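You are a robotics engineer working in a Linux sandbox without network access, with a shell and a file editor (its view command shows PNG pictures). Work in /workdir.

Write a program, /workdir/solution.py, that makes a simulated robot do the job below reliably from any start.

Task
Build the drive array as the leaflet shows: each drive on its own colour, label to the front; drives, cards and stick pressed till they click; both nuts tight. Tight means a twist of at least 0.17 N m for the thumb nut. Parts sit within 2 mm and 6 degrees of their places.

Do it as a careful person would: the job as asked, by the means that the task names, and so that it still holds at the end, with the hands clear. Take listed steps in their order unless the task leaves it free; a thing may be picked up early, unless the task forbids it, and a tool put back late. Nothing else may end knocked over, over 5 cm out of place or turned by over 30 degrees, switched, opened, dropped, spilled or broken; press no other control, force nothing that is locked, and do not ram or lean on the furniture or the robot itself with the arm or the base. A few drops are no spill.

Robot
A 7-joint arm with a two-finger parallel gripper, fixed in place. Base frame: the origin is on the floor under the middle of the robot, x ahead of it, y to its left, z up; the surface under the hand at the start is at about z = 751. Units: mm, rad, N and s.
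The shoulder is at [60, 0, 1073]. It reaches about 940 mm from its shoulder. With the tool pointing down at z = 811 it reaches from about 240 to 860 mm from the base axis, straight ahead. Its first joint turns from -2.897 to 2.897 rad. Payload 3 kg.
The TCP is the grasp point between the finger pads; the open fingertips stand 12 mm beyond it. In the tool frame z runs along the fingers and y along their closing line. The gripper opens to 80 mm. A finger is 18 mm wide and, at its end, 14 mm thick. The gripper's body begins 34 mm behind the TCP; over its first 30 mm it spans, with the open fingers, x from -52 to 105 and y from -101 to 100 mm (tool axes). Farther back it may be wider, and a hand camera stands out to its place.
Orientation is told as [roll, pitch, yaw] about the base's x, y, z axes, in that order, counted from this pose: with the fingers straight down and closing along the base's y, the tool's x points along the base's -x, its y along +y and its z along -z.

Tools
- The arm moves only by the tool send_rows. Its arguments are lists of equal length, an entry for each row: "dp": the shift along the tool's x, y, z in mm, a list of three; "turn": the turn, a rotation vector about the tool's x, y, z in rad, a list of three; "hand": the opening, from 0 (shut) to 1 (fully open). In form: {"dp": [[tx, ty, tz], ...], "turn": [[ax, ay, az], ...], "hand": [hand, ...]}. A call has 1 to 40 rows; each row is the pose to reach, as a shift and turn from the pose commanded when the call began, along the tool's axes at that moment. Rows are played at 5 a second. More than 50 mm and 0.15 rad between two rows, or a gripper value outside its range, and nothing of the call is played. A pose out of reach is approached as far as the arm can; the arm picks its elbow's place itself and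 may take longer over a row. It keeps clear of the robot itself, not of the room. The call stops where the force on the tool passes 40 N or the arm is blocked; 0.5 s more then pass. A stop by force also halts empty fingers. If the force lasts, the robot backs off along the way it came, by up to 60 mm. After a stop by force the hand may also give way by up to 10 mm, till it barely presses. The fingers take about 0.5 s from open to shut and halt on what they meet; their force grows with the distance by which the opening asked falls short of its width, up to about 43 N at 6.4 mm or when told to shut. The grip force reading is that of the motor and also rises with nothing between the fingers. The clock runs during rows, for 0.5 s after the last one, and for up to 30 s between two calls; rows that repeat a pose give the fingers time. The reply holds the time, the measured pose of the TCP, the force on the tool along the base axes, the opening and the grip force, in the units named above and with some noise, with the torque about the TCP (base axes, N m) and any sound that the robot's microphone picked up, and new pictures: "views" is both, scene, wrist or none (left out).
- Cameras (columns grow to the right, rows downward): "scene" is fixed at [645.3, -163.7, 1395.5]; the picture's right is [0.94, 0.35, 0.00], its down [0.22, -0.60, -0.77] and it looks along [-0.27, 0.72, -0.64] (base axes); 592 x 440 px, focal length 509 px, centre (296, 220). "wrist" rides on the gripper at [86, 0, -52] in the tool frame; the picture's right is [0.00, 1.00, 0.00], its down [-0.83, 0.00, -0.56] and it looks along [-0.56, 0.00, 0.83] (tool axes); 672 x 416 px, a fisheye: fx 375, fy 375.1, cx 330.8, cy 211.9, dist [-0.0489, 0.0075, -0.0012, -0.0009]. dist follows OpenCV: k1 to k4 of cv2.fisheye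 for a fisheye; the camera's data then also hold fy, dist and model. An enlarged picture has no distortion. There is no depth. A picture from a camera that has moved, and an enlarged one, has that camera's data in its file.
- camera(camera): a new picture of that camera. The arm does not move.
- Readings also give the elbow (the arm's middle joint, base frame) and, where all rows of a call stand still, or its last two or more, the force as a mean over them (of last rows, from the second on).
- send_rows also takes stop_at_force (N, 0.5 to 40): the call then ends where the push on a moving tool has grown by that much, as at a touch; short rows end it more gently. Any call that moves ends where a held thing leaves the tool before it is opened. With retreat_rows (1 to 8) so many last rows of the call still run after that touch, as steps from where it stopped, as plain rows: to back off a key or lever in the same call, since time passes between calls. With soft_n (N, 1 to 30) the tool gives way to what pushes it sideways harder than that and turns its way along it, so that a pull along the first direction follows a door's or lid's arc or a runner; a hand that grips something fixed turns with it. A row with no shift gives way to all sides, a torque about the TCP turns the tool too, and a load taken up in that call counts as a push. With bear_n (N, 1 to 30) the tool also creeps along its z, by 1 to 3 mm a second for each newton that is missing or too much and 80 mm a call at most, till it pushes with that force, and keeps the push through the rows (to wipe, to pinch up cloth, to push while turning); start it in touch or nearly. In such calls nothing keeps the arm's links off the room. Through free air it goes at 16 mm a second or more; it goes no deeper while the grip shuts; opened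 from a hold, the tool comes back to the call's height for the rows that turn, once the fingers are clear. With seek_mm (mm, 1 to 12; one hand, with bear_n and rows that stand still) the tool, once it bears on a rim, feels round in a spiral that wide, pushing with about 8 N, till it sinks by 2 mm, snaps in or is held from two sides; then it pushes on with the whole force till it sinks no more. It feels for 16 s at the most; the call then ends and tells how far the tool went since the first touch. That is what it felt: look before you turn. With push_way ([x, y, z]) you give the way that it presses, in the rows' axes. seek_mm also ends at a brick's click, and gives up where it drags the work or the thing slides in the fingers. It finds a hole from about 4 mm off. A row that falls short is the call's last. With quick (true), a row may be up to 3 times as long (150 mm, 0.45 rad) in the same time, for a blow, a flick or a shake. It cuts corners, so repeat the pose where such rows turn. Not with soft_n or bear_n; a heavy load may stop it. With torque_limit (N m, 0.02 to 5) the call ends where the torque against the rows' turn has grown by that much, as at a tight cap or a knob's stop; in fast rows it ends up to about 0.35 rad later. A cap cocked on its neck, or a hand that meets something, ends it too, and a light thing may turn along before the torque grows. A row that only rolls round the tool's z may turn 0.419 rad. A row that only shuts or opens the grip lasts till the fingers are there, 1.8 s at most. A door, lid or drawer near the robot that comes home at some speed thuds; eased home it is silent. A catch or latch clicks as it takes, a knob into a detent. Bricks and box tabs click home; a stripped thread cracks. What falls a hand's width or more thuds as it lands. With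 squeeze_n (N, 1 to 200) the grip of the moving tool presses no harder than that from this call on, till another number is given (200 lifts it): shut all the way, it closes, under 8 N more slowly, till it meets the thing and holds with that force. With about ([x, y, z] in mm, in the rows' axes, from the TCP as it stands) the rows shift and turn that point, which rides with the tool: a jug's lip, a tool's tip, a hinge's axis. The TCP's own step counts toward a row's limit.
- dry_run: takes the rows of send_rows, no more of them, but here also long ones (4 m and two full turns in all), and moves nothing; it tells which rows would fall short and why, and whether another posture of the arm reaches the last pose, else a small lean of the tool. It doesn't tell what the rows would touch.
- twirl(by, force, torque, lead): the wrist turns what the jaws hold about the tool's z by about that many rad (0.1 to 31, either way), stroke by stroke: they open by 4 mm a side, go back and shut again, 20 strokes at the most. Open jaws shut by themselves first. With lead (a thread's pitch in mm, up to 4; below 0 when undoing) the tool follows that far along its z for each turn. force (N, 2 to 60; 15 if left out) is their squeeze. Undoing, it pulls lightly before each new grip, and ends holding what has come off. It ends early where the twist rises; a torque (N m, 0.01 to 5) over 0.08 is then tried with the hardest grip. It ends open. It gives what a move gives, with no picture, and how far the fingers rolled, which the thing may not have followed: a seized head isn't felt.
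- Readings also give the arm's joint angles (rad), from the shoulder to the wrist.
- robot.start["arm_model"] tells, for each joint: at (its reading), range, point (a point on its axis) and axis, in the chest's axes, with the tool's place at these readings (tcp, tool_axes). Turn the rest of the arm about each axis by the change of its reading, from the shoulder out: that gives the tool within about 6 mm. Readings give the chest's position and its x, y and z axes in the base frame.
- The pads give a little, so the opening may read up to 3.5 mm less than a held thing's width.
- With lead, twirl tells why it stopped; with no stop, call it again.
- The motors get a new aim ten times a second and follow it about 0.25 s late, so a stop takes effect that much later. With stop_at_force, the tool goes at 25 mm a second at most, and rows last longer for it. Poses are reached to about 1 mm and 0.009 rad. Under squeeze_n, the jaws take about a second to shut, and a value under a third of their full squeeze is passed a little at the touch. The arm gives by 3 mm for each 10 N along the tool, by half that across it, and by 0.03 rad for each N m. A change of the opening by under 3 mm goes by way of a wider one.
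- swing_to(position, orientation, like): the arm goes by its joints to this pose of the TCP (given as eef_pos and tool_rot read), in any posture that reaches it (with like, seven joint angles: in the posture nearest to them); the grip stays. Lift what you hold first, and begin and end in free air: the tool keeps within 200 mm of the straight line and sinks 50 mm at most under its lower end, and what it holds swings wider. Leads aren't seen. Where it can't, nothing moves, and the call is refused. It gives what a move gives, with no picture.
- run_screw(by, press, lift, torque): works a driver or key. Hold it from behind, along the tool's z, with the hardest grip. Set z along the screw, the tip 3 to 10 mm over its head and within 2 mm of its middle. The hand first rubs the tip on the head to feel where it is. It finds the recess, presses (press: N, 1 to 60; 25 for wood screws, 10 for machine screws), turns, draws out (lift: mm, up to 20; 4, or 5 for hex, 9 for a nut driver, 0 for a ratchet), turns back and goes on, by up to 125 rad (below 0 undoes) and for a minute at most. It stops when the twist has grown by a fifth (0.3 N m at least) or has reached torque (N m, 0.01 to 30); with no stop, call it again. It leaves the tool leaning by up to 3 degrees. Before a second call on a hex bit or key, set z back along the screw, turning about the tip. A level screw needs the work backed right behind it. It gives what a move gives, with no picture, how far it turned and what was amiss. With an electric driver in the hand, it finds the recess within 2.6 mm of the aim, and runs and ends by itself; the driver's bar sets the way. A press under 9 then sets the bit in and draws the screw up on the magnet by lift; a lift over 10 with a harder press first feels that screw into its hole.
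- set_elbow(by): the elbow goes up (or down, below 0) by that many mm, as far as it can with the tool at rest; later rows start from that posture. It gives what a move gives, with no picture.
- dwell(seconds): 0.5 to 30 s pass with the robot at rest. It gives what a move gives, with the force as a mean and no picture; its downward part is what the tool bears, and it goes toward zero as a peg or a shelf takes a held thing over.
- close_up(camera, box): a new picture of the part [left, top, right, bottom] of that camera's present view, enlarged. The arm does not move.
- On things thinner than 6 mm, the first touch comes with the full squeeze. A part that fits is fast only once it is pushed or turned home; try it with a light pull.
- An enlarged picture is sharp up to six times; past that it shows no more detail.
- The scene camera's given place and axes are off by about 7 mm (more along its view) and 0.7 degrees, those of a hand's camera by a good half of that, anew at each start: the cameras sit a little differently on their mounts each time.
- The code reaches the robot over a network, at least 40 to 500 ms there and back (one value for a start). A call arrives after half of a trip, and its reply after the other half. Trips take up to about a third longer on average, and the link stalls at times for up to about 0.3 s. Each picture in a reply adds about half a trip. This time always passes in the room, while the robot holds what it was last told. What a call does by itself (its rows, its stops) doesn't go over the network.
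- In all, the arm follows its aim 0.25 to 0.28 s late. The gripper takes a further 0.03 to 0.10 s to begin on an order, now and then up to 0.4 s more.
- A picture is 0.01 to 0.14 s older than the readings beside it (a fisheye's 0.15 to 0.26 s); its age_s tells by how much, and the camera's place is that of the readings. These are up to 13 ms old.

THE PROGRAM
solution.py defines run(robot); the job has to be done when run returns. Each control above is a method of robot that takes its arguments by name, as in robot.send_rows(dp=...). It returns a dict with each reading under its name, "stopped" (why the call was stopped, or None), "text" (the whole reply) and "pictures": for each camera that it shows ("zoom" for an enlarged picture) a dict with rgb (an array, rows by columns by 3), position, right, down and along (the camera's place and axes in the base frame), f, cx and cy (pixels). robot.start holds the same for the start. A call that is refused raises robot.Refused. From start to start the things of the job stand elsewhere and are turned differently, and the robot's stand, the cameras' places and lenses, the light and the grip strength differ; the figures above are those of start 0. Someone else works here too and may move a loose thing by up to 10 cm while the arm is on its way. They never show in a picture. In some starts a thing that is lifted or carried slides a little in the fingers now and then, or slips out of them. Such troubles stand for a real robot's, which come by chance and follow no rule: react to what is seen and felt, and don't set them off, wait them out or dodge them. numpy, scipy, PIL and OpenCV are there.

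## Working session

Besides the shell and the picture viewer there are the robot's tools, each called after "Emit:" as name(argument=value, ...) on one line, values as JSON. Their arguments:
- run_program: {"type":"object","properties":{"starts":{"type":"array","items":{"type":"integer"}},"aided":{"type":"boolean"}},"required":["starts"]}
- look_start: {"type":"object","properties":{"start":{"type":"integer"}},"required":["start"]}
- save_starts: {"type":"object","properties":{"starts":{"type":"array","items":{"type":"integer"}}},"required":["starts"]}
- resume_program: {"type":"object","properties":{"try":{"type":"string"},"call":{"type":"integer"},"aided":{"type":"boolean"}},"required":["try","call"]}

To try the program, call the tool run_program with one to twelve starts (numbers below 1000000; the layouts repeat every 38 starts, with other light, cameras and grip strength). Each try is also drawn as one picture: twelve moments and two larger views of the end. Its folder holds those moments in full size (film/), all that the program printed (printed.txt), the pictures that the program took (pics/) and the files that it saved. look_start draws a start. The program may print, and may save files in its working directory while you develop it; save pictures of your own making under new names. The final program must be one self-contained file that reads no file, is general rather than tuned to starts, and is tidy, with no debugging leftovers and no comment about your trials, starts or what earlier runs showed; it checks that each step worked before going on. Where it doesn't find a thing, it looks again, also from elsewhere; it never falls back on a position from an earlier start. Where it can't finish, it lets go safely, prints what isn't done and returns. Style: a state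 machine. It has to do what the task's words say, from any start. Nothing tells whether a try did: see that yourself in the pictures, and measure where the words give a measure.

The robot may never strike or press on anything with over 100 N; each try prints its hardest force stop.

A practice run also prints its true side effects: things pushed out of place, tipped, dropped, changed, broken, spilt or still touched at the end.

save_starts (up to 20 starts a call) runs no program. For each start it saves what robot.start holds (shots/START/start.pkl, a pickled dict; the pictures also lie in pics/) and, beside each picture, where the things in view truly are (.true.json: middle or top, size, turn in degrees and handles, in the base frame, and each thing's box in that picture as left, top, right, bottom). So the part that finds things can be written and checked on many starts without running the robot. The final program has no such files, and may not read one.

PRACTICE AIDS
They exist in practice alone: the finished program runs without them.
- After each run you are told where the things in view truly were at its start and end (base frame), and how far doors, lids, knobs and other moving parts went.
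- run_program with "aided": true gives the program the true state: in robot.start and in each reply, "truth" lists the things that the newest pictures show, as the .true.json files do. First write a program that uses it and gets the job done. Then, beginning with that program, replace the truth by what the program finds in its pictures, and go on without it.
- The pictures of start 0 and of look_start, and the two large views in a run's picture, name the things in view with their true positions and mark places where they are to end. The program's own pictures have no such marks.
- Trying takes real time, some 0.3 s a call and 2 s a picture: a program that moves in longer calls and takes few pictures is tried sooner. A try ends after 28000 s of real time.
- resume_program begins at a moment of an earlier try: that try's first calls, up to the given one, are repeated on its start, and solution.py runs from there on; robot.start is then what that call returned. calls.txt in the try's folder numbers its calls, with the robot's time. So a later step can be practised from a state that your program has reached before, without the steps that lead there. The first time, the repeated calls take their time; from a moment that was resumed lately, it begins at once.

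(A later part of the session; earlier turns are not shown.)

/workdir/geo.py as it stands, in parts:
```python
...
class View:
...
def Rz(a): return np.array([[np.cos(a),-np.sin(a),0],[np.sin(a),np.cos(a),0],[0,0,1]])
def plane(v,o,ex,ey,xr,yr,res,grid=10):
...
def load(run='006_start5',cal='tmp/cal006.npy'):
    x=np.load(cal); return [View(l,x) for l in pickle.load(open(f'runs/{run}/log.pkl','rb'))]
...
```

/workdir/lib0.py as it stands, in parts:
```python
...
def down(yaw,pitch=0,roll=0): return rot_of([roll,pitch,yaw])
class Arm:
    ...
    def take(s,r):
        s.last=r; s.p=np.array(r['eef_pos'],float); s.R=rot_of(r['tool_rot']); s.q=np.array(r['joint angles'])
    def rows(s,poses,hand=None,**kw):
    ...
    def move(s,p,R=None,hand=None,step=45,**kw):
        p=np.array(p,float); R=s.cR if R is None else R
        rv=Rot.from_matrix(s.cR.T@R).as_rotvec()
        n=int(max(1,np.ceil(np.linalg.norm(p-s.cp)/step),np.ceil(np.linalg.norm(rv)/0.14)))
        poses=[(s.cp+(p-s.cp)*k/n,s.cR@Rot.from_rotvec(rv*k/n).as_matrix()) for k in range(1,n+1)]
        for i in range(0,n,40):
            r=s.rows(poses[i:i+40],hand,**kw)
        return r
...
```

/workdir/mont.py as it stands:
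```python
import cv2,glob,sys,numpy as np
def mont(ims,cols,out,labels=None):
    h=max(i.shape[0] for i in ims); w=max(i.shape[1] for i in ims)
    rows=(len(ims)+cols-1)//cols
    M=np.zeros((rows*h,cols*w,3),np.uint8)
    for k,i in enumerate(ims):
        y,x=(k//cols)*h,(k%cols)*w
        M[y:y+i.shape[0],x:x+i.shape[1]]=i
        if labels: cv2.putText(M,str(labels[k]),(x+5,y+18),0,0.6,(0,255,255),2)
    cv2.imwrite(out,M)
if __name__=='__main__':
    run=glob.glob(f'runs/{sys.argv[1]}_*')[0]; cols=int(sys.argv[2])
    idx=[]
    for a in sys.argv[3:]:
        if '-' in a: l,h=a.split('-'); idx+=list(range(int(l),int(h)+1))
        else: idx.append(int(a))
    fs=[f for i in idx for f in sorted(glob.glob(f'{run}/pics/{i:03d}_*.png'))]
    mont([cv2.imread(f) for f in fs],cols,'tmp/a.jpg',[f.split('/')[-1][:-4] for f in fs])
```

View /workdir/tmp/a.jpg

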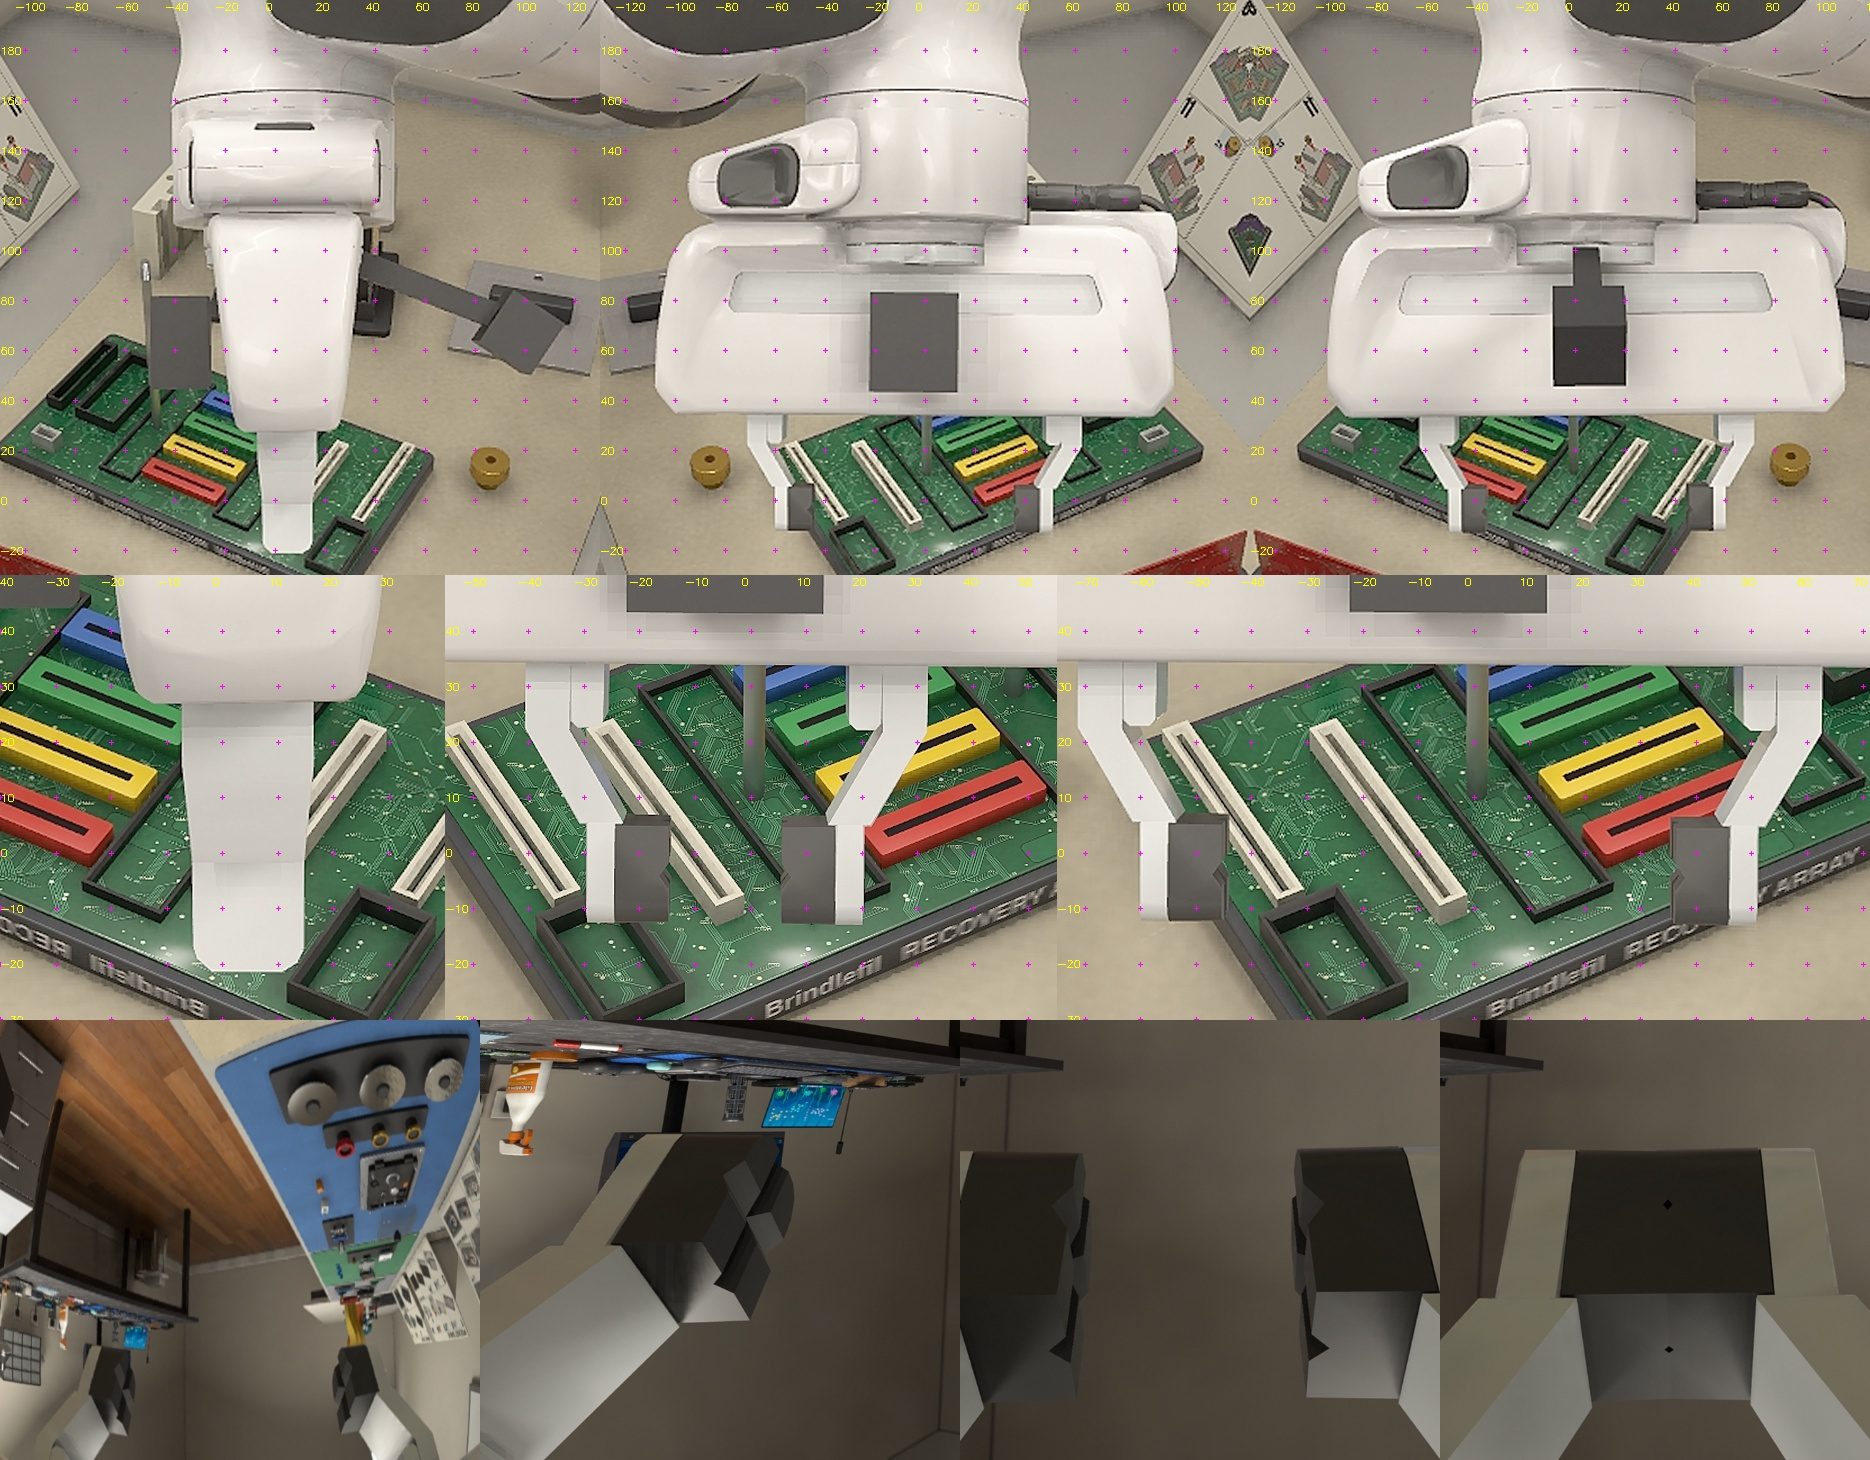

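```bash
cd /workdir
cat > t3.py <<'EOF'
from geo import *
import json
ims=[];rows=[]
for s in range(38):
    d=pickle.load(open(f'shots/{s}/start.pkl','rb'))
    T=json.load(open(f'shots/{s}/pics/000_scene.true.json'))['things']
    v=View(dict(pic=d['pictures']['scene'],R=np.eye(3),tag=''),np.zeros(6))
    rs=[np.hypot(*t['centre'][:2]) for t in T]
    ch=[t for t in T if t['name']=='array chassis'][0]
    c=[t for t in T if t['name']=='red controller card'][0]
    a=round((c['yaw']+90)/45)*45; R=Rz(np.radians(a))
    P=np.array([R.T@t['centre'] for t in T])
    print(s,a,'r',int(min(rs)),int(max(rs)),'x',P[:,0].min().round(),P[:,0].max().round(),'y',P[:,1].min().round(),P[:,1].max().round(),'ch',(R.T@ch['centre'])[:2].round(),'start',(R.T@d['eef_pos']).round())
    if s in (0,1,2,5,8,13,16,23,24):
        im=plane(v,[0,0,752],-R[:,1],R[:,0],(-750,600),(100,1050),2.2,100); ims.append(im)
mont(ims,3,'tmp/a.jpg',[0,1,2,5,8,13,16,23,24])
EOF
python3 t3.py
```

```text
0 45 r 464 830 x 447.0 779.0 y -261.0 392.0 ch [645.  -8.] start [ 377.  119. 1049.]
1 90 r 402 835 x 82.0 815.0 y -584.0 -60.0 ch [ 404. -405.] start [ 442. -344. 1096.]
2 0 r 465 897 x 465.0 781.0 y -168.0 585.0 ch [672.  93.] start [ 471. -116. 1057.]
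3 45 r 483 838 x 448.0 774.0 y -168.0 467.0 ch [633. 121.] start [389.  60. 998.]
4 45 r 438 802 x 419.0 729.0 y -260.0 419.0 ch [606.  36.] start [ 448.  189. 1017.]
5 0 r 304 721 x 304.0 622.0 y -264.0 390.0 ch [542.  -6.] start [ 409. -239. 1032.]
6 0 r 303 679 x 303.0 570.0 y -168.0 492.0 ch [518. 106.] start [ 404. -158. 1075.]
7 0 r 356 688 x 327.0 643.0 y -342.0 376.0 ch [519. -51.] start [ 502. -101. 1042.]
8 45 r 346 707 x 335.0 646.0 y -240.0 436.0 ch [646.  59.] start [ 430. -142. 1063.]
9 45 r 362 737 x 345.0 654.0 y -288.0 426.0 ch [561.  -4.] start [ 470. -137. 1090.]
10 45 r 375 671 x 373.0 665.0 y -269.0 420.0 ch [565.  22.] start [ 338.  356. 1042.]
11 0 r 484 880 x 464.0 765.0 y -132.0 574.0 ch [623. 141.] start [ 398.   99. 1096.]
12 45 r 417 744 x 409.0 697.0 y -325.0 397.0 ch [575. -62.] start [ 377.  265. 1027.]
13 45 r 324 844 x 323.0 706.0 y -185.0 463.0 ch [494.  65.] start [ 516. -149. 1093.]
14 0 r 483 910 x 447.0 737.0 y -121.0 635.0 ch [600. 155.] start [ 188.  363. 1046.]
15 45 r 427 778 x 393.0 706.0 y -292.0 378.0 ch [662.   0.] start [377. 323. 994.]
16 45 r 412 828 x 400.0 746.0 y -164.0 513.0 ch [599. 112.] start [ 323.  229. 1046.]
17 0 r 344 771 x 312.0 638.0 y -285.0 433.0 ch [416. -65.] start [ 370.  314. 1022.]
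18 0 r 342 772 x 303.0 630.0 y -206.0 508.0 ch [511.  93.] start [ 226.  320. 1054.]
19 45 r 461 829 x 461.0 764.0 y -275.0 405.0 ch [653. -49.] start [ 430.  334. 1044.]
20 0 r 386 726 x 331.0 659.0 y -256.0 475.0 ch [529.  54.] start [ 410.  381. 1013.]
21 45 r 375 837 x 346.0 691.0 y -225.0 492.0 ch [537.  57.] start [ 412. -233. 1017.]
22 45 r 387 728 x 349.0 686.0 y -255.0 385.0 ch [542.  12.] start [ 468.  147. 1064.]
23 -45 r 337 797 x 323.0 663.0 y -228.0 475.0 ch [496.  16.] start [ 444. -169. 1098.]
24 45 r 459 862 x 448.0 763.0 y -243.0 472.0 ch [663.  47.] start [ 433. -350. 1079.]
25 0 r 290 653 x 288.0 628.0 y -263.0 365.0 ch [462.  19.] start [ 472.  110. 1044.]
26 45 r 432 746 x 428.0 716.0 y -202.0 535.0 ch [572. 114.] start [ 413.  195. 1024.]
27 0 r 412 904 x 407.0 710.0 y -102.0 578.0 ch [592. 166.] start [ 399.  -55. 1099.]
28 45 r 365 737 x 354.0 636.0 y -275.0 373.0 ch [587. -17.] start [ 454.  261. 1043.]
29 45 r 439 753 x 404.0 726.0 y -317.0 382.0 ch [665. -34.] start [ 359.  166. 1026.]
30 45 r 413 767 x 403.0 689.0 y -349.0 417.0 ch [614. -62.] start [ 557.   58. 1064.]
31 45 r 403 760 x 403.0 688.0 y -359.0 378.0 ch [606. -46.] start [ 397. -315. 1004.]
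32 0 r 322 695 x 314.0 644.0 y -279.0 413.0 ch [473.   6.] start [ 357. -206. 1029.]
33 45 r 544 878 x 489.0 793.0 y -241.0 455.0 ch [731.  25.] start [ 508.  146. 1103.]
34 45 r 362 769 x 346.0 646.0 y -138.0 558.0 ch [561. 128.] start [ 340.  230. 1085.]
35 45 r 387 836 x 356.0 671.0 y -245.0 500.0 ch [570.  31.] start [ 557.   59. 1078.]
36 45 r 488 870 x 455.0 771.0 y -322.0 429.0 ch [653.   5.] start [ 342. -190. 1098.]
37 45 r 387 752 x 363.0 686.0 y -161.0 520.0 ch [576. 109.] start [ 367. -284. 1013.]
```

View /workdir/tmp/a.jpg

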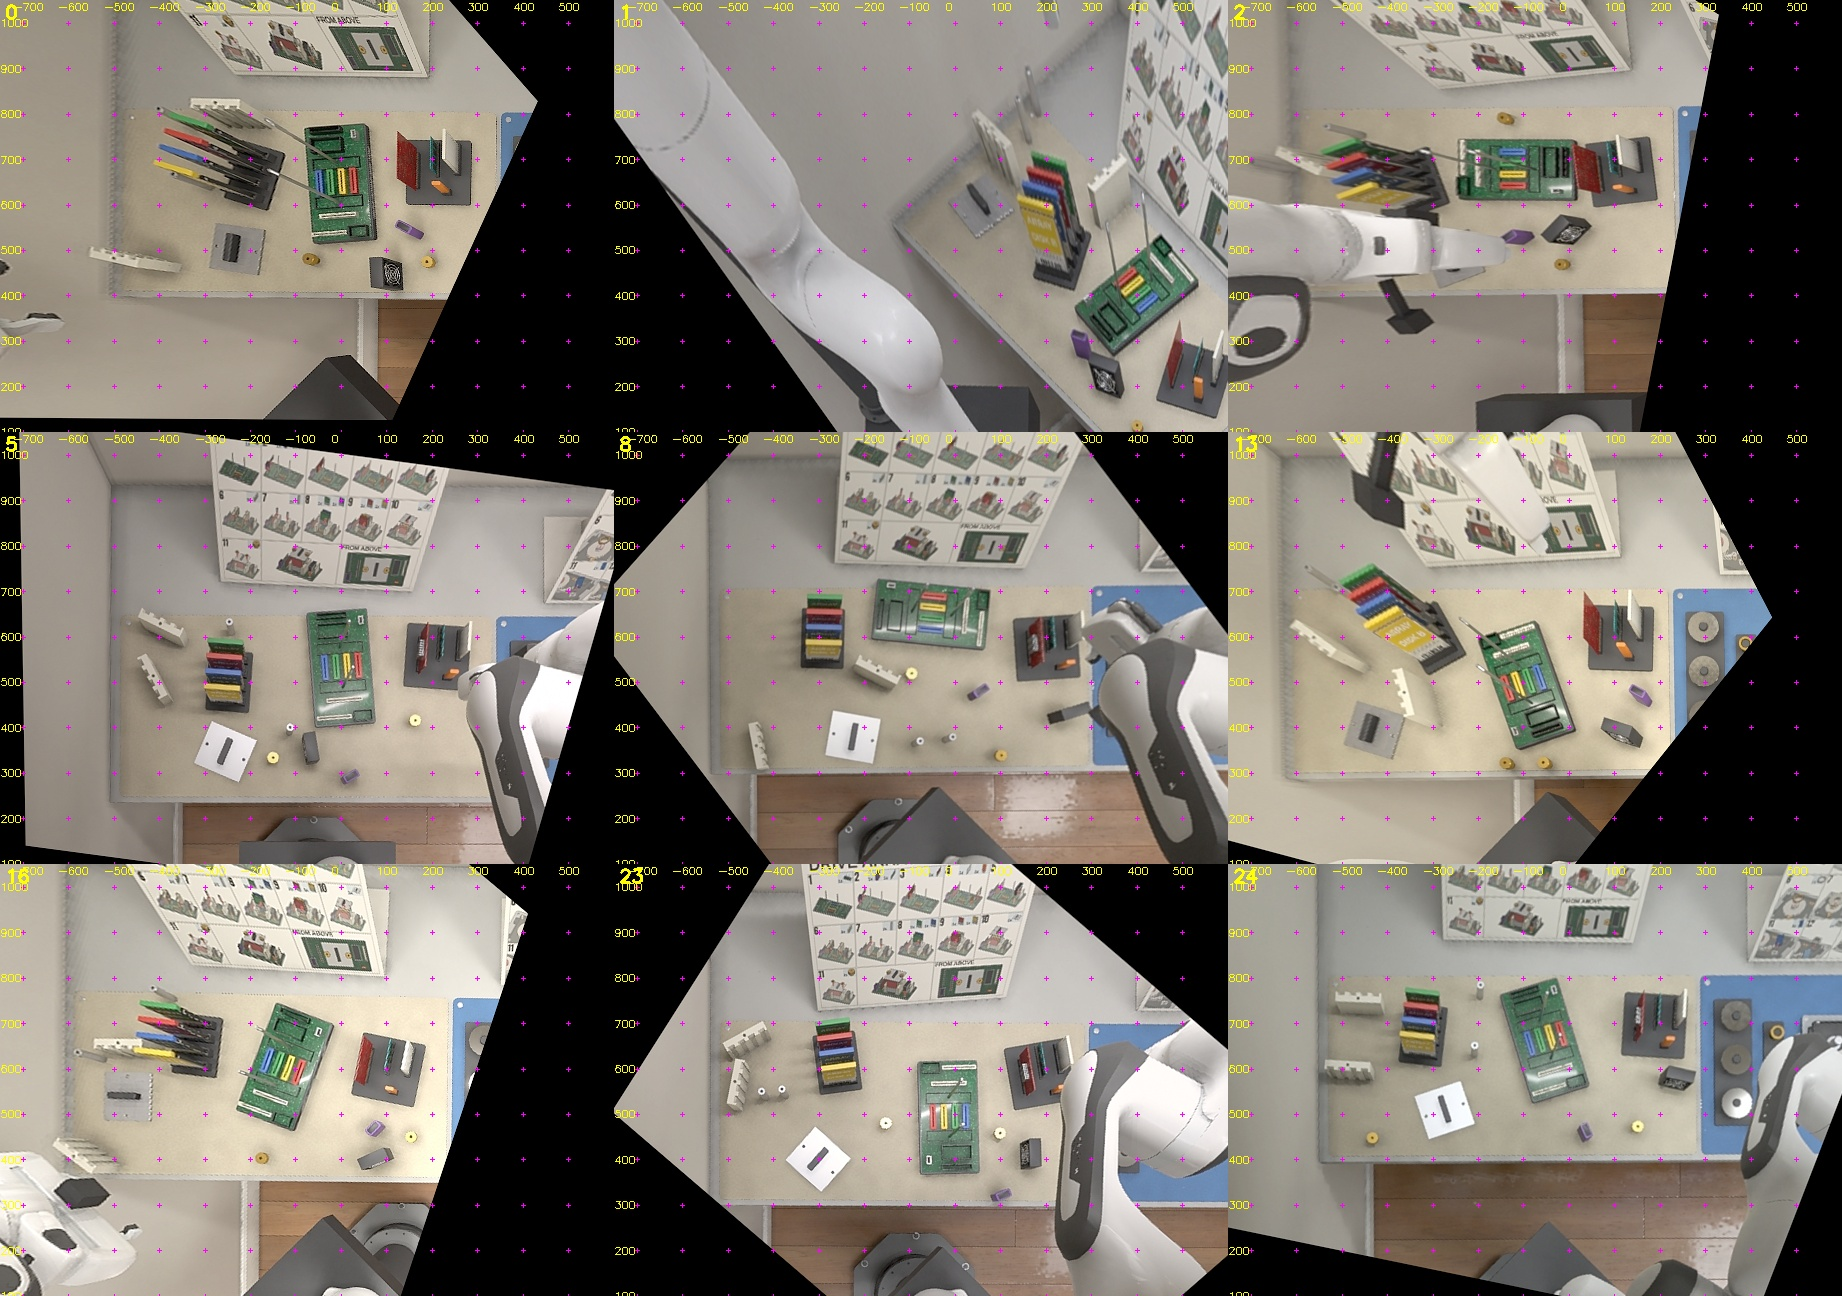

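```bash
cd /workdir; cat > t4.py <<'EOF'
import json,numpy as np
for s in range(38):
    T=json.load(open(f'shots/{s}/pics/000_scene.true.json'))['things']
    o=[]
    for t in T:
        c=np.array(t['centre'][:2])-[60,0]; r=np.hypot(*c); az=np.degrees(np.arctan2(c[1],c[0]))
        if r>770 or r<290 or (t['name']=='array chassis' and r>640): o.append(f"{t['name'].replace(' array drive','')} r{r:.0f} rel{(t['yaw']-az+90)%180-90:.0f}")
        if t['tilt']>3: o.append(f"TILT {t['name']} {t['centre']}")
    if o: print(s,o)
import pickle
print(pickle.load(open('shots/5/start.pkl','rb'))['arm_model'])
EOF
python3 t4.py
```

```text
0 ['long sleeve r809 rel50', 'guide comb r775 rel-19']
1 ['long sleeve r824 rel66']
2 ['guide comb r790 rel-64', 'long sleeve r817 rel90', 'long sleeve r853 rel9', 'TILT long sleeve [681.0, 585.0, 779.0]']
3 ['guide comb r771 rel-52', 'guide comb r772 rel47', 'red r794 rel67', 'green r821 rel68']
4 ['guide comb r790 rel-54']
5 ['purple cache battery r245 rel38']
6 ['thumb nut r243 rel-46']
11 ['long sleeve r835 rel32', 'red r788 rel63', 'green r815 rel64']
13 ['long sleeve r835 rel63', 'thumb nut r289 rel7']
14 ['guide comb r793 rel65', 'long sleeve r869 rel66', 'TILT long sleeve [653.0, 635.0, 779.0]']
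16 ['long sleeve r810 rel-17', 'long sleeve r794 rel46']
17 ['thumb nut r287 rel1']
18 ['thumb nut r283 rel-63']
19 ['long sleeve r809 rel-62', 'long sleeve r814 rel52']
21 ['long sleeve r830 rel49']
24 ['guide comb r850 rel-37']
25 ['black fan r230 rel-41']
27 ['long sleeve r859 rel-83']
32 ['thumb nut r263 rel15', 'thumb nut r281 rel9']
33 ['array chassis r692 rel19', 'guide comb r865 rel-39', 'long sleeve r796 rel-48', 'red r794 rel68', 'green r823 rel69']
34 ['guide comb r773 rel-16']
35 ['long sleeve r830 rel-5']
36 ['long sleeve r804 rel-37', 'guide comb r854 rel-43']
{'at': [0.32568, -0.51836, -0.88575, 2.50821, -0.46321, 1.03044, -0.23911], 'range': [[-2.86234, 2.86234], [-1.72788, 1.72788], [-2.86234, 2.86234], [0.10472, 3.03687], [-2.86234, 2.86234], [-0.57596, 3.12414], [-3.64774, 2.07694]], 'point': [[60.0, 0.0, 0.0], [60.0, 0.0, 0.0], [-88.3, -50.1, 274.5], [-24.9, -96.1, 300.3], [323.2, -218.7, 166.0], [323.2, -218.7, 166.0], [408.7, -239.4, 59.0]], 'axis': [[0.0, 0.0, 1.0], [-0.32, 0.9474, 0.0], [-0.4695, -0.1585, 0.8686], [0.4348, 0.8147, 0.3837], [0.8333, -0.2024, -0.5145], [0.2364, 0.9717, 0.0006], [0.0, 0.0007, -1.0]], 'slides': [False, False, False, False, False, False, False], 'tcp': [408.7, -239.3, -41.0], 'tool_axes': [[-1.0, -0.0005, 0.0], [-0.0005, 1.0, 0.0007], [0.0, 0.0007, -1.0]]}
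```

```bash
cd /workdir; cat lib0.py > solution.py; cat >> solution.py <<'EOF'
def run(robot):
    a=Arm(robot)
    keep=lambda r:'\n'.join(l for l in r['text'].split('\n') if not l.startswith(('chest','wrist_t','grip','joints allow')))
    r=robot.set_elbow(by=200); a.take(r); print(keep(r))
    r=robot.set_elbow(by=200); a.take(r); print(keep(r))
    for P,y in (([450,100,1000],0),([400,-100,950],1.0),([600,0,1000],-1.0)):
        R=down(y); P=np.array(P,float)
        a.move(P,R); print('moved',a.p-P,Rot.from_matrix(a.R@R.T).as_rotvec()*1000,a.q)
        for k in range(4):
            e=P-a.p; dR=R@a.R.T
            a.rows([(a.cp+e,dR@a.cR)]); print(' servo',a.p-P,Rot.from_matrix(a.R@R.T).as_rotvec()*1000, a.last['t'])
        a.take(robot.dwell(seconds=1)); print(' dwell',a.p-P,Rot.from_matrix(a.R@R.T).as_rotvec()*1000)
        for k in range(4):
            a.rows([(a.cp-[0,0,3],a.cR)]); print(' down',a.p-P,Rot.from_matrix(a.R@R.T).as_rotvec()*1000)
        r=a.rows([(a.cp-[0,0,15],a.cR)],stop_at_force=3); print(' down',a.p-P,Rot.from_matrix(a.R@R.T).as_rotvec()*1000,r['t'],r['contact_force'])
    a.move([400,0,1050],down(0))
    r=a.move([180,0,1050],down(0)); print(keep(r)); print(r.keys())
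    r=robot.camera(camera='wrist'); print(r.keys(), r['text'])
    r=robot.send_rows(dp=[[0,0,0]],turn=[[0,0,0]],hand=[1],views='wrist'); print(keep(r))
    print(robot.dry_run(dp=[[-900,0,0]],turn=[[0,0,0]],hand=[1]))
EOF
```

```text
(no output)
```

Emit:
run_program(starts=[5], aided=true)

```text
start 5: the program ran to its end; ended at 46 s after 40 calls; force stops 0; side effects: none; picture: runs/008_start5/film.png
truly, at the start (base frame, mm): array chassis middle [542.0, -6.0, 826.0], turned 4.0 degrees; guide comb middle [507.0, 390.0, 782.0], turned -62.0 degrees; long sleeve middle [622.0, 232.0, 780.0], turned -97.0 degrees; guide comb middle [618.0, 373.0, 782.0], turned 154.0 degrees; long sleeve middle [403.0, 106.0, 780.0], turned -97.0 degrees; top plate middle [360.0, 245.0, 762.0], turned 67.0 degrees; black fan middle [363.0, 61.0, 782.0], turned -81.0 degrees; white dust filter middle [591.0, -264.0, 788.0], turned -94.0 degrees; purple cache battery middle [304.0, -24.0, 773.0], turned -148.0 degrees; red array drive middle [529.0, 236.0, 813.0], turned -94.0 degrees; yellow array drive middle [469.0, 240.0, 813.0], turned -94.0 degrees; green array drive middle [559.0, 234.0, 813.0], turned -94.0 degrees; blue array drive middle [499.0, 238.0, 813.0], turned -94.0 degrees; thumb nut middle [345.0, 141.0, 762.0], turned 180.0 degrees; thumb nut middle [426.0, -165.0, 762.0], turned -2.0 degrees; red controller card middle [572.0, -171.0, 790.0], turned -94.0 degrees
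truly, at the end (base frame, mm): array chassis middle [542.0, -6.0, 826.0], turned 4.0 degrees; guide comb middle [507.0, 390.0, 782.0], turned -62.0 degrees; long sleeve middle [622.0, 232.0, 780.0], turned -97.0 degrees; guide comb middle [618.0, 373.0, 782.0], turned 154.0 degrees; long sleeve middle [403.0, 106.0, 780.0], turned -97.0 degrees; top plate middle [360.0, 245.0, 762.0], turned 67.0 degrees; black fan middle [363.0, 61.0, 782.0], turned -81.0 degrees; white dust filter middle [591.0, -264.0, 788.0], turned -94.0 degrees; purple cache battery middle [304.0, -24.0, 773.0], turned -148.0 degrees; red array drive middle [529.0, 236.0, 813.0], turned -94.0 degrees; yellow array drive middle [469.0, 240.0, 813.0], turned -94.0 degrees; green array drive middle [559.0, 234.0, 813.0], turned -94.0 degrees; blue array drive middle [499.0, 238.0, 813.0], turned -94.0 degrees; thumb nut middle [345.0, 141.0, 762.0], turned 180.0 degrees; thumb nut middle [426.0, -165.0, 762.0], turned -2.0 degrees; red controller card middle [572.0, -171.0, 790.0], turned -94.0 degrees
eaches the last pose from here)', 'would fall short': 'row 1 (row 1: the arm is stretched; short by 312.0 mm and 0.0 rad; no clear posture reaches the last pose from here)', 'truth': [{'name': 'array chassis', 'centre': [542.0, -6.0, 826.0], 'size': [250.0, 132.0, 148.0], 'yaw': 4.0, 'tilt': 0, 'foot_top_z': [752.0, 900.0]}, {'name': 'guide comb', 'centre': [507.0, 390.0, 782.0], 'size': [20.0, 96.0, 60.0], 'yaw': -62.0, 'tilt': 0, 'foot_top_z': [752.0, 812.0]}, {'name': 'long sleeve', 'centre': [622.0, 232.0, 780.0], 'size': [15.0, 15.0, 57.0], 'yaw': -97.0, 'tilt': 0, 'foot_top_z': [752.0, 809.0]}, {'name': 'guide comb', 'centre': [618.0, 373.0, 782.0], 'size': [20.0, 96.0, 60.0], 'yaw': 154.0, 'tilt':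 0, 'foot_top_z': [752.0, 812.0]}, {'name': 'long sleeve', 'centre': [403.0, 106.0, 780.0], 'size': [15.0, 15.0, 57.0], 'yaw': -97.0, 'tilt': 0, 'foot_top_z': [752.0, 809.0]}, {'name': 'top plate', 'centre': [360.0, 245.0, 762.0], 'size': [106.0, 100.0, 20.0], 'yaw': 67.0, 'tilt': 0, 'foot_top_z': [752.0, 772.0]}, {'name': 'black fan', 'centre': [363.0, 61.0, 782.0], 'size': [25.0, 60.0, 60.0], 'yaw': -81.0, 'tilt': 0, 'foot_top_z': [752.0, 812.0]}, {'name': 'white dust filter', 'centre': [591.0, -264.0, 788.0], 'size': [6.0, 60.0, 60.0], 'yaw': -94.0, 'tilt': 0, 'foot_top_z': [758.0, 818.0]}, {'name': 'purple cache battery', 'centre': [304.0, -24.0, 773.0], 'size': [18.0, 34.0, 42.0], 'yaw': -148.0, 'tilt': 0, 'foot_top_z': [752.0, 794.0]}, {'name': 'red array drive', 'centre': [529.0, 236.0, 813.0], 'size': [70.0, 10.0, 110.0], 'yaw': -94.0, 'tilt': 0, 'foot_top_z': [758.0, 868.0]}, {'name': 'yellow array drive', 'centre': [469.0, 240.0, 813.0], 'size': [70.0, 10.0, 110.0], 'yaw': -94.0, 'tilt': 0, 'foot_top_z': [758.0, 868.0]}, {'name': 'green array drive', 'centre': [559.0, 234.0, 813.0], 'size': [70.0, 10.0, 110.0], 'yaw': -94.0, 'tilt': 0, 'foot_top_z': [758.0, 868.0]}, {'name': 'blue array drive', 'centre': [499.0, 238.0, 813.0], 'size': [70.0, 10.0, 110.0], 'yaw': -94.0, 'tilt': 0, 'foot_top_z': [758.0, 868.0]}, {'name': 'thumb nut', 'centre': [345.0, 141.0, 762.0], 'size': [24.0, 24.0, 20.0], 'yaw': 180.0, 'tilt': 0, 'foot_top_z': [752.0, 772.0]}, {'name': 'thumb nut', 'centre': [426.0, -165.0, 762.0], 'size': [24.0, 24.0, 20.0], 'yaw': -2.0, 'tilt': 0, 'foot_top_z': [752.0, 772.0]}, {'name': 'red controller card', 'centre': [572.0, -171.0, 790.0], 'size': [10.0, 92.0, 64.0], 'yaw': -94.0, 'tilt': 2, 'foot_top_z': [758.0, 822.0]}], 'pictures': {}}
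```

```bash
cd /workdir; cut -c1-330 runs/008_start5/printed.txt
```

```text
t: 1.9
eef_pos: [409.0, -239.0, 1031.9]
tool_rot: [0.001, 0.0, 0.002]
contact_force: [-1.0, -0.5, -0.2]
opening: 80.0
joint angles: [-0.464, -0.332, -0.133, 2.529, -0.052, 0.942, -0.56]
elbow: [32.7, 2.0, 1398.0]
out of reach, approached as far as the arm can: row 1
t: 2.8
eef_pos: [408.8, -239.2, 1032.0]
tool_rot: [0.0, 0.0, 0.0]
contact_force: [0.3, 0.8, -0.7]
opening: 80.0
joint angles: [-0.464, -0.332, -0.134, 2.529, -0.052, 0.942, -0.56]
elbow: [31.5, -0.5, 1398.9]
out of reach, approached as far as the arm can: row 1
moved [-0.2  0.3  0. ] [-2.  0.  0.] [-0.13 -0.37  0.39  2.63  0.18  0.86  0.12]
 servo [ 0.8 -0.1  0. ] [0. 0. 0.] 6.1
 servo [0.  0.2 0. ] [0. 0. 2.] 6.9
 servo [-0.1  0.2  0. ] [0. 0. 2.] 7.8
 servo [-0.3 -1.   0. ] [ 0.  0. -9.] 8.7
 dwell [-0.3 -0.9  0. ] [ 0.  0. -7.]
 down [-0.2 -0.8 -2.1] [ 0.  0. -9.]
 down [-0.3 -0.8 -5.5] [ 0.  0. -9.]
 down [-0.4 -1.  -8.7] [ 0.  0. -9.]
 down [ -0.5  -1.  -11.4] [ 0.  0. -9.]
 down [ -0.3  -0.9 -26.5] [ 0.  0. -9.] 15.0 [0.6, 0.3, -0.2]
moved [ 0.  -0.3  0.8] [4.14 0.91 2.  ] [-0.18 -0.39 -0.11  2.83 -0.06  0.71 -1.24]
 servo [ 0.4  0.3 -0.5] [-3.12  4.39 -2.  ] 18.1
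 servo [ 0.2  0.6 -0.4] [-5.47 -4.8  -1.99] 18.9
 servo [ 0.3 -0.9  0.7] [ 4.15  0.9  -2.  ] 19.9
 servo [-0.9  0.4 -0.4] [ 4.39  3.12 -1.99] 20.8
 dwell [-0.9  0.3 -0.4] [ 5.23  2.58 -1.99]
 down [-0.7  0.5 -2.8] [ 4.39  3.12 -1.99]
 down [-0.6  0.4 -6.5] [ 5.23  2.58 -1.99]
 down [-0.4  0.6 -9.4] [ 4.39  3.12 -1.99]
 down [ -0.6   0.4 -12.7] [ 5.23  2.58 -1.99]
 down [ -0.6   0.4 -27.9] [ 4.39  3.12 -1.99] 27.1 [0.5, 0.0, -0.5]
moved [0.1 0.  0.3] [-3.77  5.9  -3.  ] [-0.18  0.06  0.19  2.18 -0.02  0.9   1.02]
 servo [-0.2 -0.5  0.4] [ 5.46 -4.82 -2.01] 31.6
 servo [ 0.9 -0.2 -1.4] [-3.36 -2.17  8.  ] 32.4
 servo [-0.5  0.6  0.6] [ 4.21  2.69 -5.  ] 33.3
 servo [-0.2  0.3  0.1] [ 1.69  1.08 -4.  ] 34.1
 dwell [-0.2  0.3  0.2] [ 2.76 -0.61 -4.  ]
 down [-0.4  0.1 -2.8] [ 2.76 -0.61 -4.  ]
 down [-0.1  0.1 -6. ] [ 2.76 -0.61 -4.  ]
 down [-0.1  0.  -8.8] [ 2.76 -0.61 -4.  ]
 down [ -0.1   0.3 -12.2] [ 1.69  1.08 -4.  ]
 down [  0.    0.3 -26.4] [ 1.69  1.08 -4.  ] 40.5 [-0.2, 0.8, 0.6]
t: 44.3
eef_pos: [255.0, 0.0, 1050.1]
tool_rot: [-0.002, -0.004, 0.0]
contact_force: [0.2, 0.4, -0.5]
opening: 80.0
joint angles: [-0.192, -1.335, 0.176, 3.033, 0.171, 1.438, -0.173]
elbow: [-218.9, 68.8, 1227.6]
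out of reach, approached as far as the arm can: row 4 (row 4: the arm would meet the robot's body; short by 31.0 mm and 0.0 rad)
dict_keys(['stopped', 'text', 't', 'eef_pos', 'tool_rot', 'contact_force', 'wrist_torque', 'opening', 'grip_force', 'joint angles', 'elbow', 'out of reach, approached as far as the arm can', "joints allow a turn about the tool's z of", 'chest position', 'chest axes', 'truth', 'pictures'])
dict_keys(['stopped', 'text', 'taken', 'truth', 'pictures']) taken
t: 45.3
eef_pos: [255.1, -0.1, 1050.1]
tool_rot: [-0.004, 0.0, -0.002]
contact_force: [0.5, 0.4, 0.0]
mean force: [-0.12, -0.05, 0.21]
opening: 80.0
joint angles: [-0.194, -1.332, 0.176, 3.032, 0.171, 1.44, -0.173]
elbow: [-217.5, 67.5, 1228.1]
{'stopped': None, 'text': 'would fall short: row 1 (row 1: the arm is stretched; short by 312.0 mm and 0.0 rad; no clear posture reaches the last pose from here)', 'would fall short': 'row 1 (row 1: the arm is stretched; short by 312.0 mm and 0.0 rad; no clear posture reaches the last pose from here)', 'truth': [{'name': 'array 
```

```bash
cd /workdir; cat lib0.py > solution.py; cat >> solution.py <<'EOF'
def run(robot):
    a=Arm(robot)
    a.take(robot.set_elbow(by=200))
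    P=np.array([500,50,950.]); R=down(0.3)
    a.move(P,R); out=[]
    def rec(tag): out.append((tag,a.cp-P,Rot.from_matrix(a.cR@R.T).as_rotvec()*1000,a.p-P,Rot.from_matrix(a.R@R.T).as_rotvec()*1000,a.q.copy()))
    seq=list(range(0,12))+list(range(12,-12,-1))+list(range(-12,1))
    for k in seq: a.rows([(P,down(0.3+k*0.0015))]); rec('yaw')
    for k in seq: a.rows([(P+[k*0.2,0,0],R)]); rec('x')
    for k in seq: a.rows([(P+[0,k*0.2,0],R)]); rec('y')
    for k in seq: a.rows([(P,down(0.3,k*0.0015))]); rec('pitch')
    pickle.dump(out,open('log.pkl','wb'))
EOF
```

```text
(no output)
```

Emit:
run_program(starts=[5], aided=true)

```text
start 5: the program ran to its end; ended at 173 s after 198 calls; force stops 0; side effects: none; picture: runs/009_start5/film.png
truly, at the start (base frame, mm): array chassis middle [542.0, -6.0, 826.0], turned 4.0 degrees; guide comb middle [507.0, 390.0, 782.0], turned -62.0 degrees; long sleeve middle [622.0, 232.0, 780.0], turned -97.0 degrees; guide comb middle [618.0, 373.0, 782.0], turned 154.0 degrees; long sleeve middle [403.0, 106.0, 780.0], turned -97.0 degrees; top plate middle [360.0, 245.0, 762.0], turned 67.0 degrees; black fan middle [363.0, 61.0, 782.0], turned -81.0 degrees; white dust filter middle [591.0, -264.0, 788.0], turned -94.0 degrees; purple cache battery middle [304.0, -24.0, 773.0], turned -148.0 degrees; red array drive middle [529.0, 236.0, 813.0], turned -94.0 degrees; yellow array drive middle [469.0, 240.0, 813.0], turned -94.0 degrees; green array drive middle [559.0, 234.0, 813.0], turned -94.0 degrees; blue array drive middle [499.0, 238.0, 813.0], turned -94.0 degrees; thumb nut middle [345.0, 141.0, 762.0], turned 180.0 degrees; thumb nut middle [426.0, -165.0, 762.0], turned -2.0 degrees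; red controller card middle [572.0, -171.0, 790.0], turned -94.0 degrees
truly, at the end (base frame, mm): array chassis middle [542.0, -6.0, 826.0], turned 4.0 degrees; guide comb middle [507.0, 390.0, 782.0], turned -62.0 degrees; long sleeve middle [622.0, 232.0, 780.0], turned -97.0 degrees; guide comb middle [618.0, 373.0, 782.0], turned 154.0 degrees; long sleeve middle [403.0, 106.0, 780.0], turned -97.0 degrees; top plate middle [360.0, 245.0, 762.0], turned 67.0 degrees; black fan middle [363.0, 61.0, 782.0], turned -81.0 degrees; white dust filter middle [591.0, -264.0, 788.0], turned -94.0 degrees; purple cache battery middle [304.0, -24.0, 773.0], turned -148.0 degrees; red array drive middle [529.0, 236.0, 813.0], turned -94.0 degrees; yellow array drive middle [469.0, 240.0, 813.0], turned -94.0 degrees; green array drive middle [559.0, 234.0, 813.0], turned -94.0 degrees; blue array drive middle [499.0, 238.0, 813.0], turned -94.0 degrees; thumb nut middle [345.0, 141.0, 762.0], turned 180.0 degrees; thumb nut middle [426.0, -165.0, 762.0], turned -2.0 degrees; red controller card middle [572.0, -171.0, 790.0], turned -94.0 degrees
```

```bash
cd /workdir; python3 -c "import matplotlib; print(matplotlib.__version__)"; cat > plot.py <<'EOF'
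import numpy as np,cv2
COL=[(255,80,80),(0,160,0),(0,0,255),(200,0,200),(0,160,200),(120,120,0),(0,0,0)]
def plot(series,w=450,h=260,title='',x=None):
    im=np.full((h,w,3),255,'u1'); Y=np.concatenate([np.ravel(s) for s in series]); lo,hi=Y.min(),Y.max()+1e-9
    for i,s in enumerate(series):
        xs=np.arange(len(s)) if x is None else np.array(x); xs=(xs-xs.min())/(np.ptp(xs)+1e-9)
        pts=np.c_[40+xs*(w-50),h-15-(np.array(s)-lo)/(hi-lo)*(h-35)].astype('i4')
        cv2.polylines(im,[pts],False,COL[i%7],1,cv2.LINE_AA)
        for p in pts: cv2.circle(im,tuple(int(v) for v in p),1,COL[i%7],-1)
    for v in np.linspace(lo,hi,5): cv2.putText(im,f'{v:.1f}',(0,int(h-12-(v-lo)/(hi-lo)*(h-35))),0,0.35,(0,0,0))
    if x is not None: title+=f' x:{min(x):.1f}..{max(x):.1f}'
    cv2.putText(im,title,(45,12),0,0.45,(0,0,0)); return im
EOF
python3 -c "
import pickle,numpy as np
from plot import *;from mont import mont
o=pickle.load(open('runs/009_start5/log.pkl','rb')); ims=[]
for t in ('yaw','x','y','pitch'):
    r=[x for x in o if x[0]==t]; A=[np.array([x[i] for x in r]) for i in range(1,6)]
    ims+=[plot(list(A[2].T)+[A[0].sum(1)],title=t+' pos xyz + cmd'),plot(list(A[3].T)+[A[1].sum(1)],title='rot'),plot(list((A[4]-A[4][0]).T*1000),title='q')]
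mont(ims,3,'tmp/a.png')
"
```

```text
Traceback (most recent call last):
  File "<string>", line 1, in <module>
    import matplotlib; print(matplotlib.__version__)
    ^^^^^^^^^^^^^^^^^
ModuleNotFoundError: No module named 'matplotlib'
```

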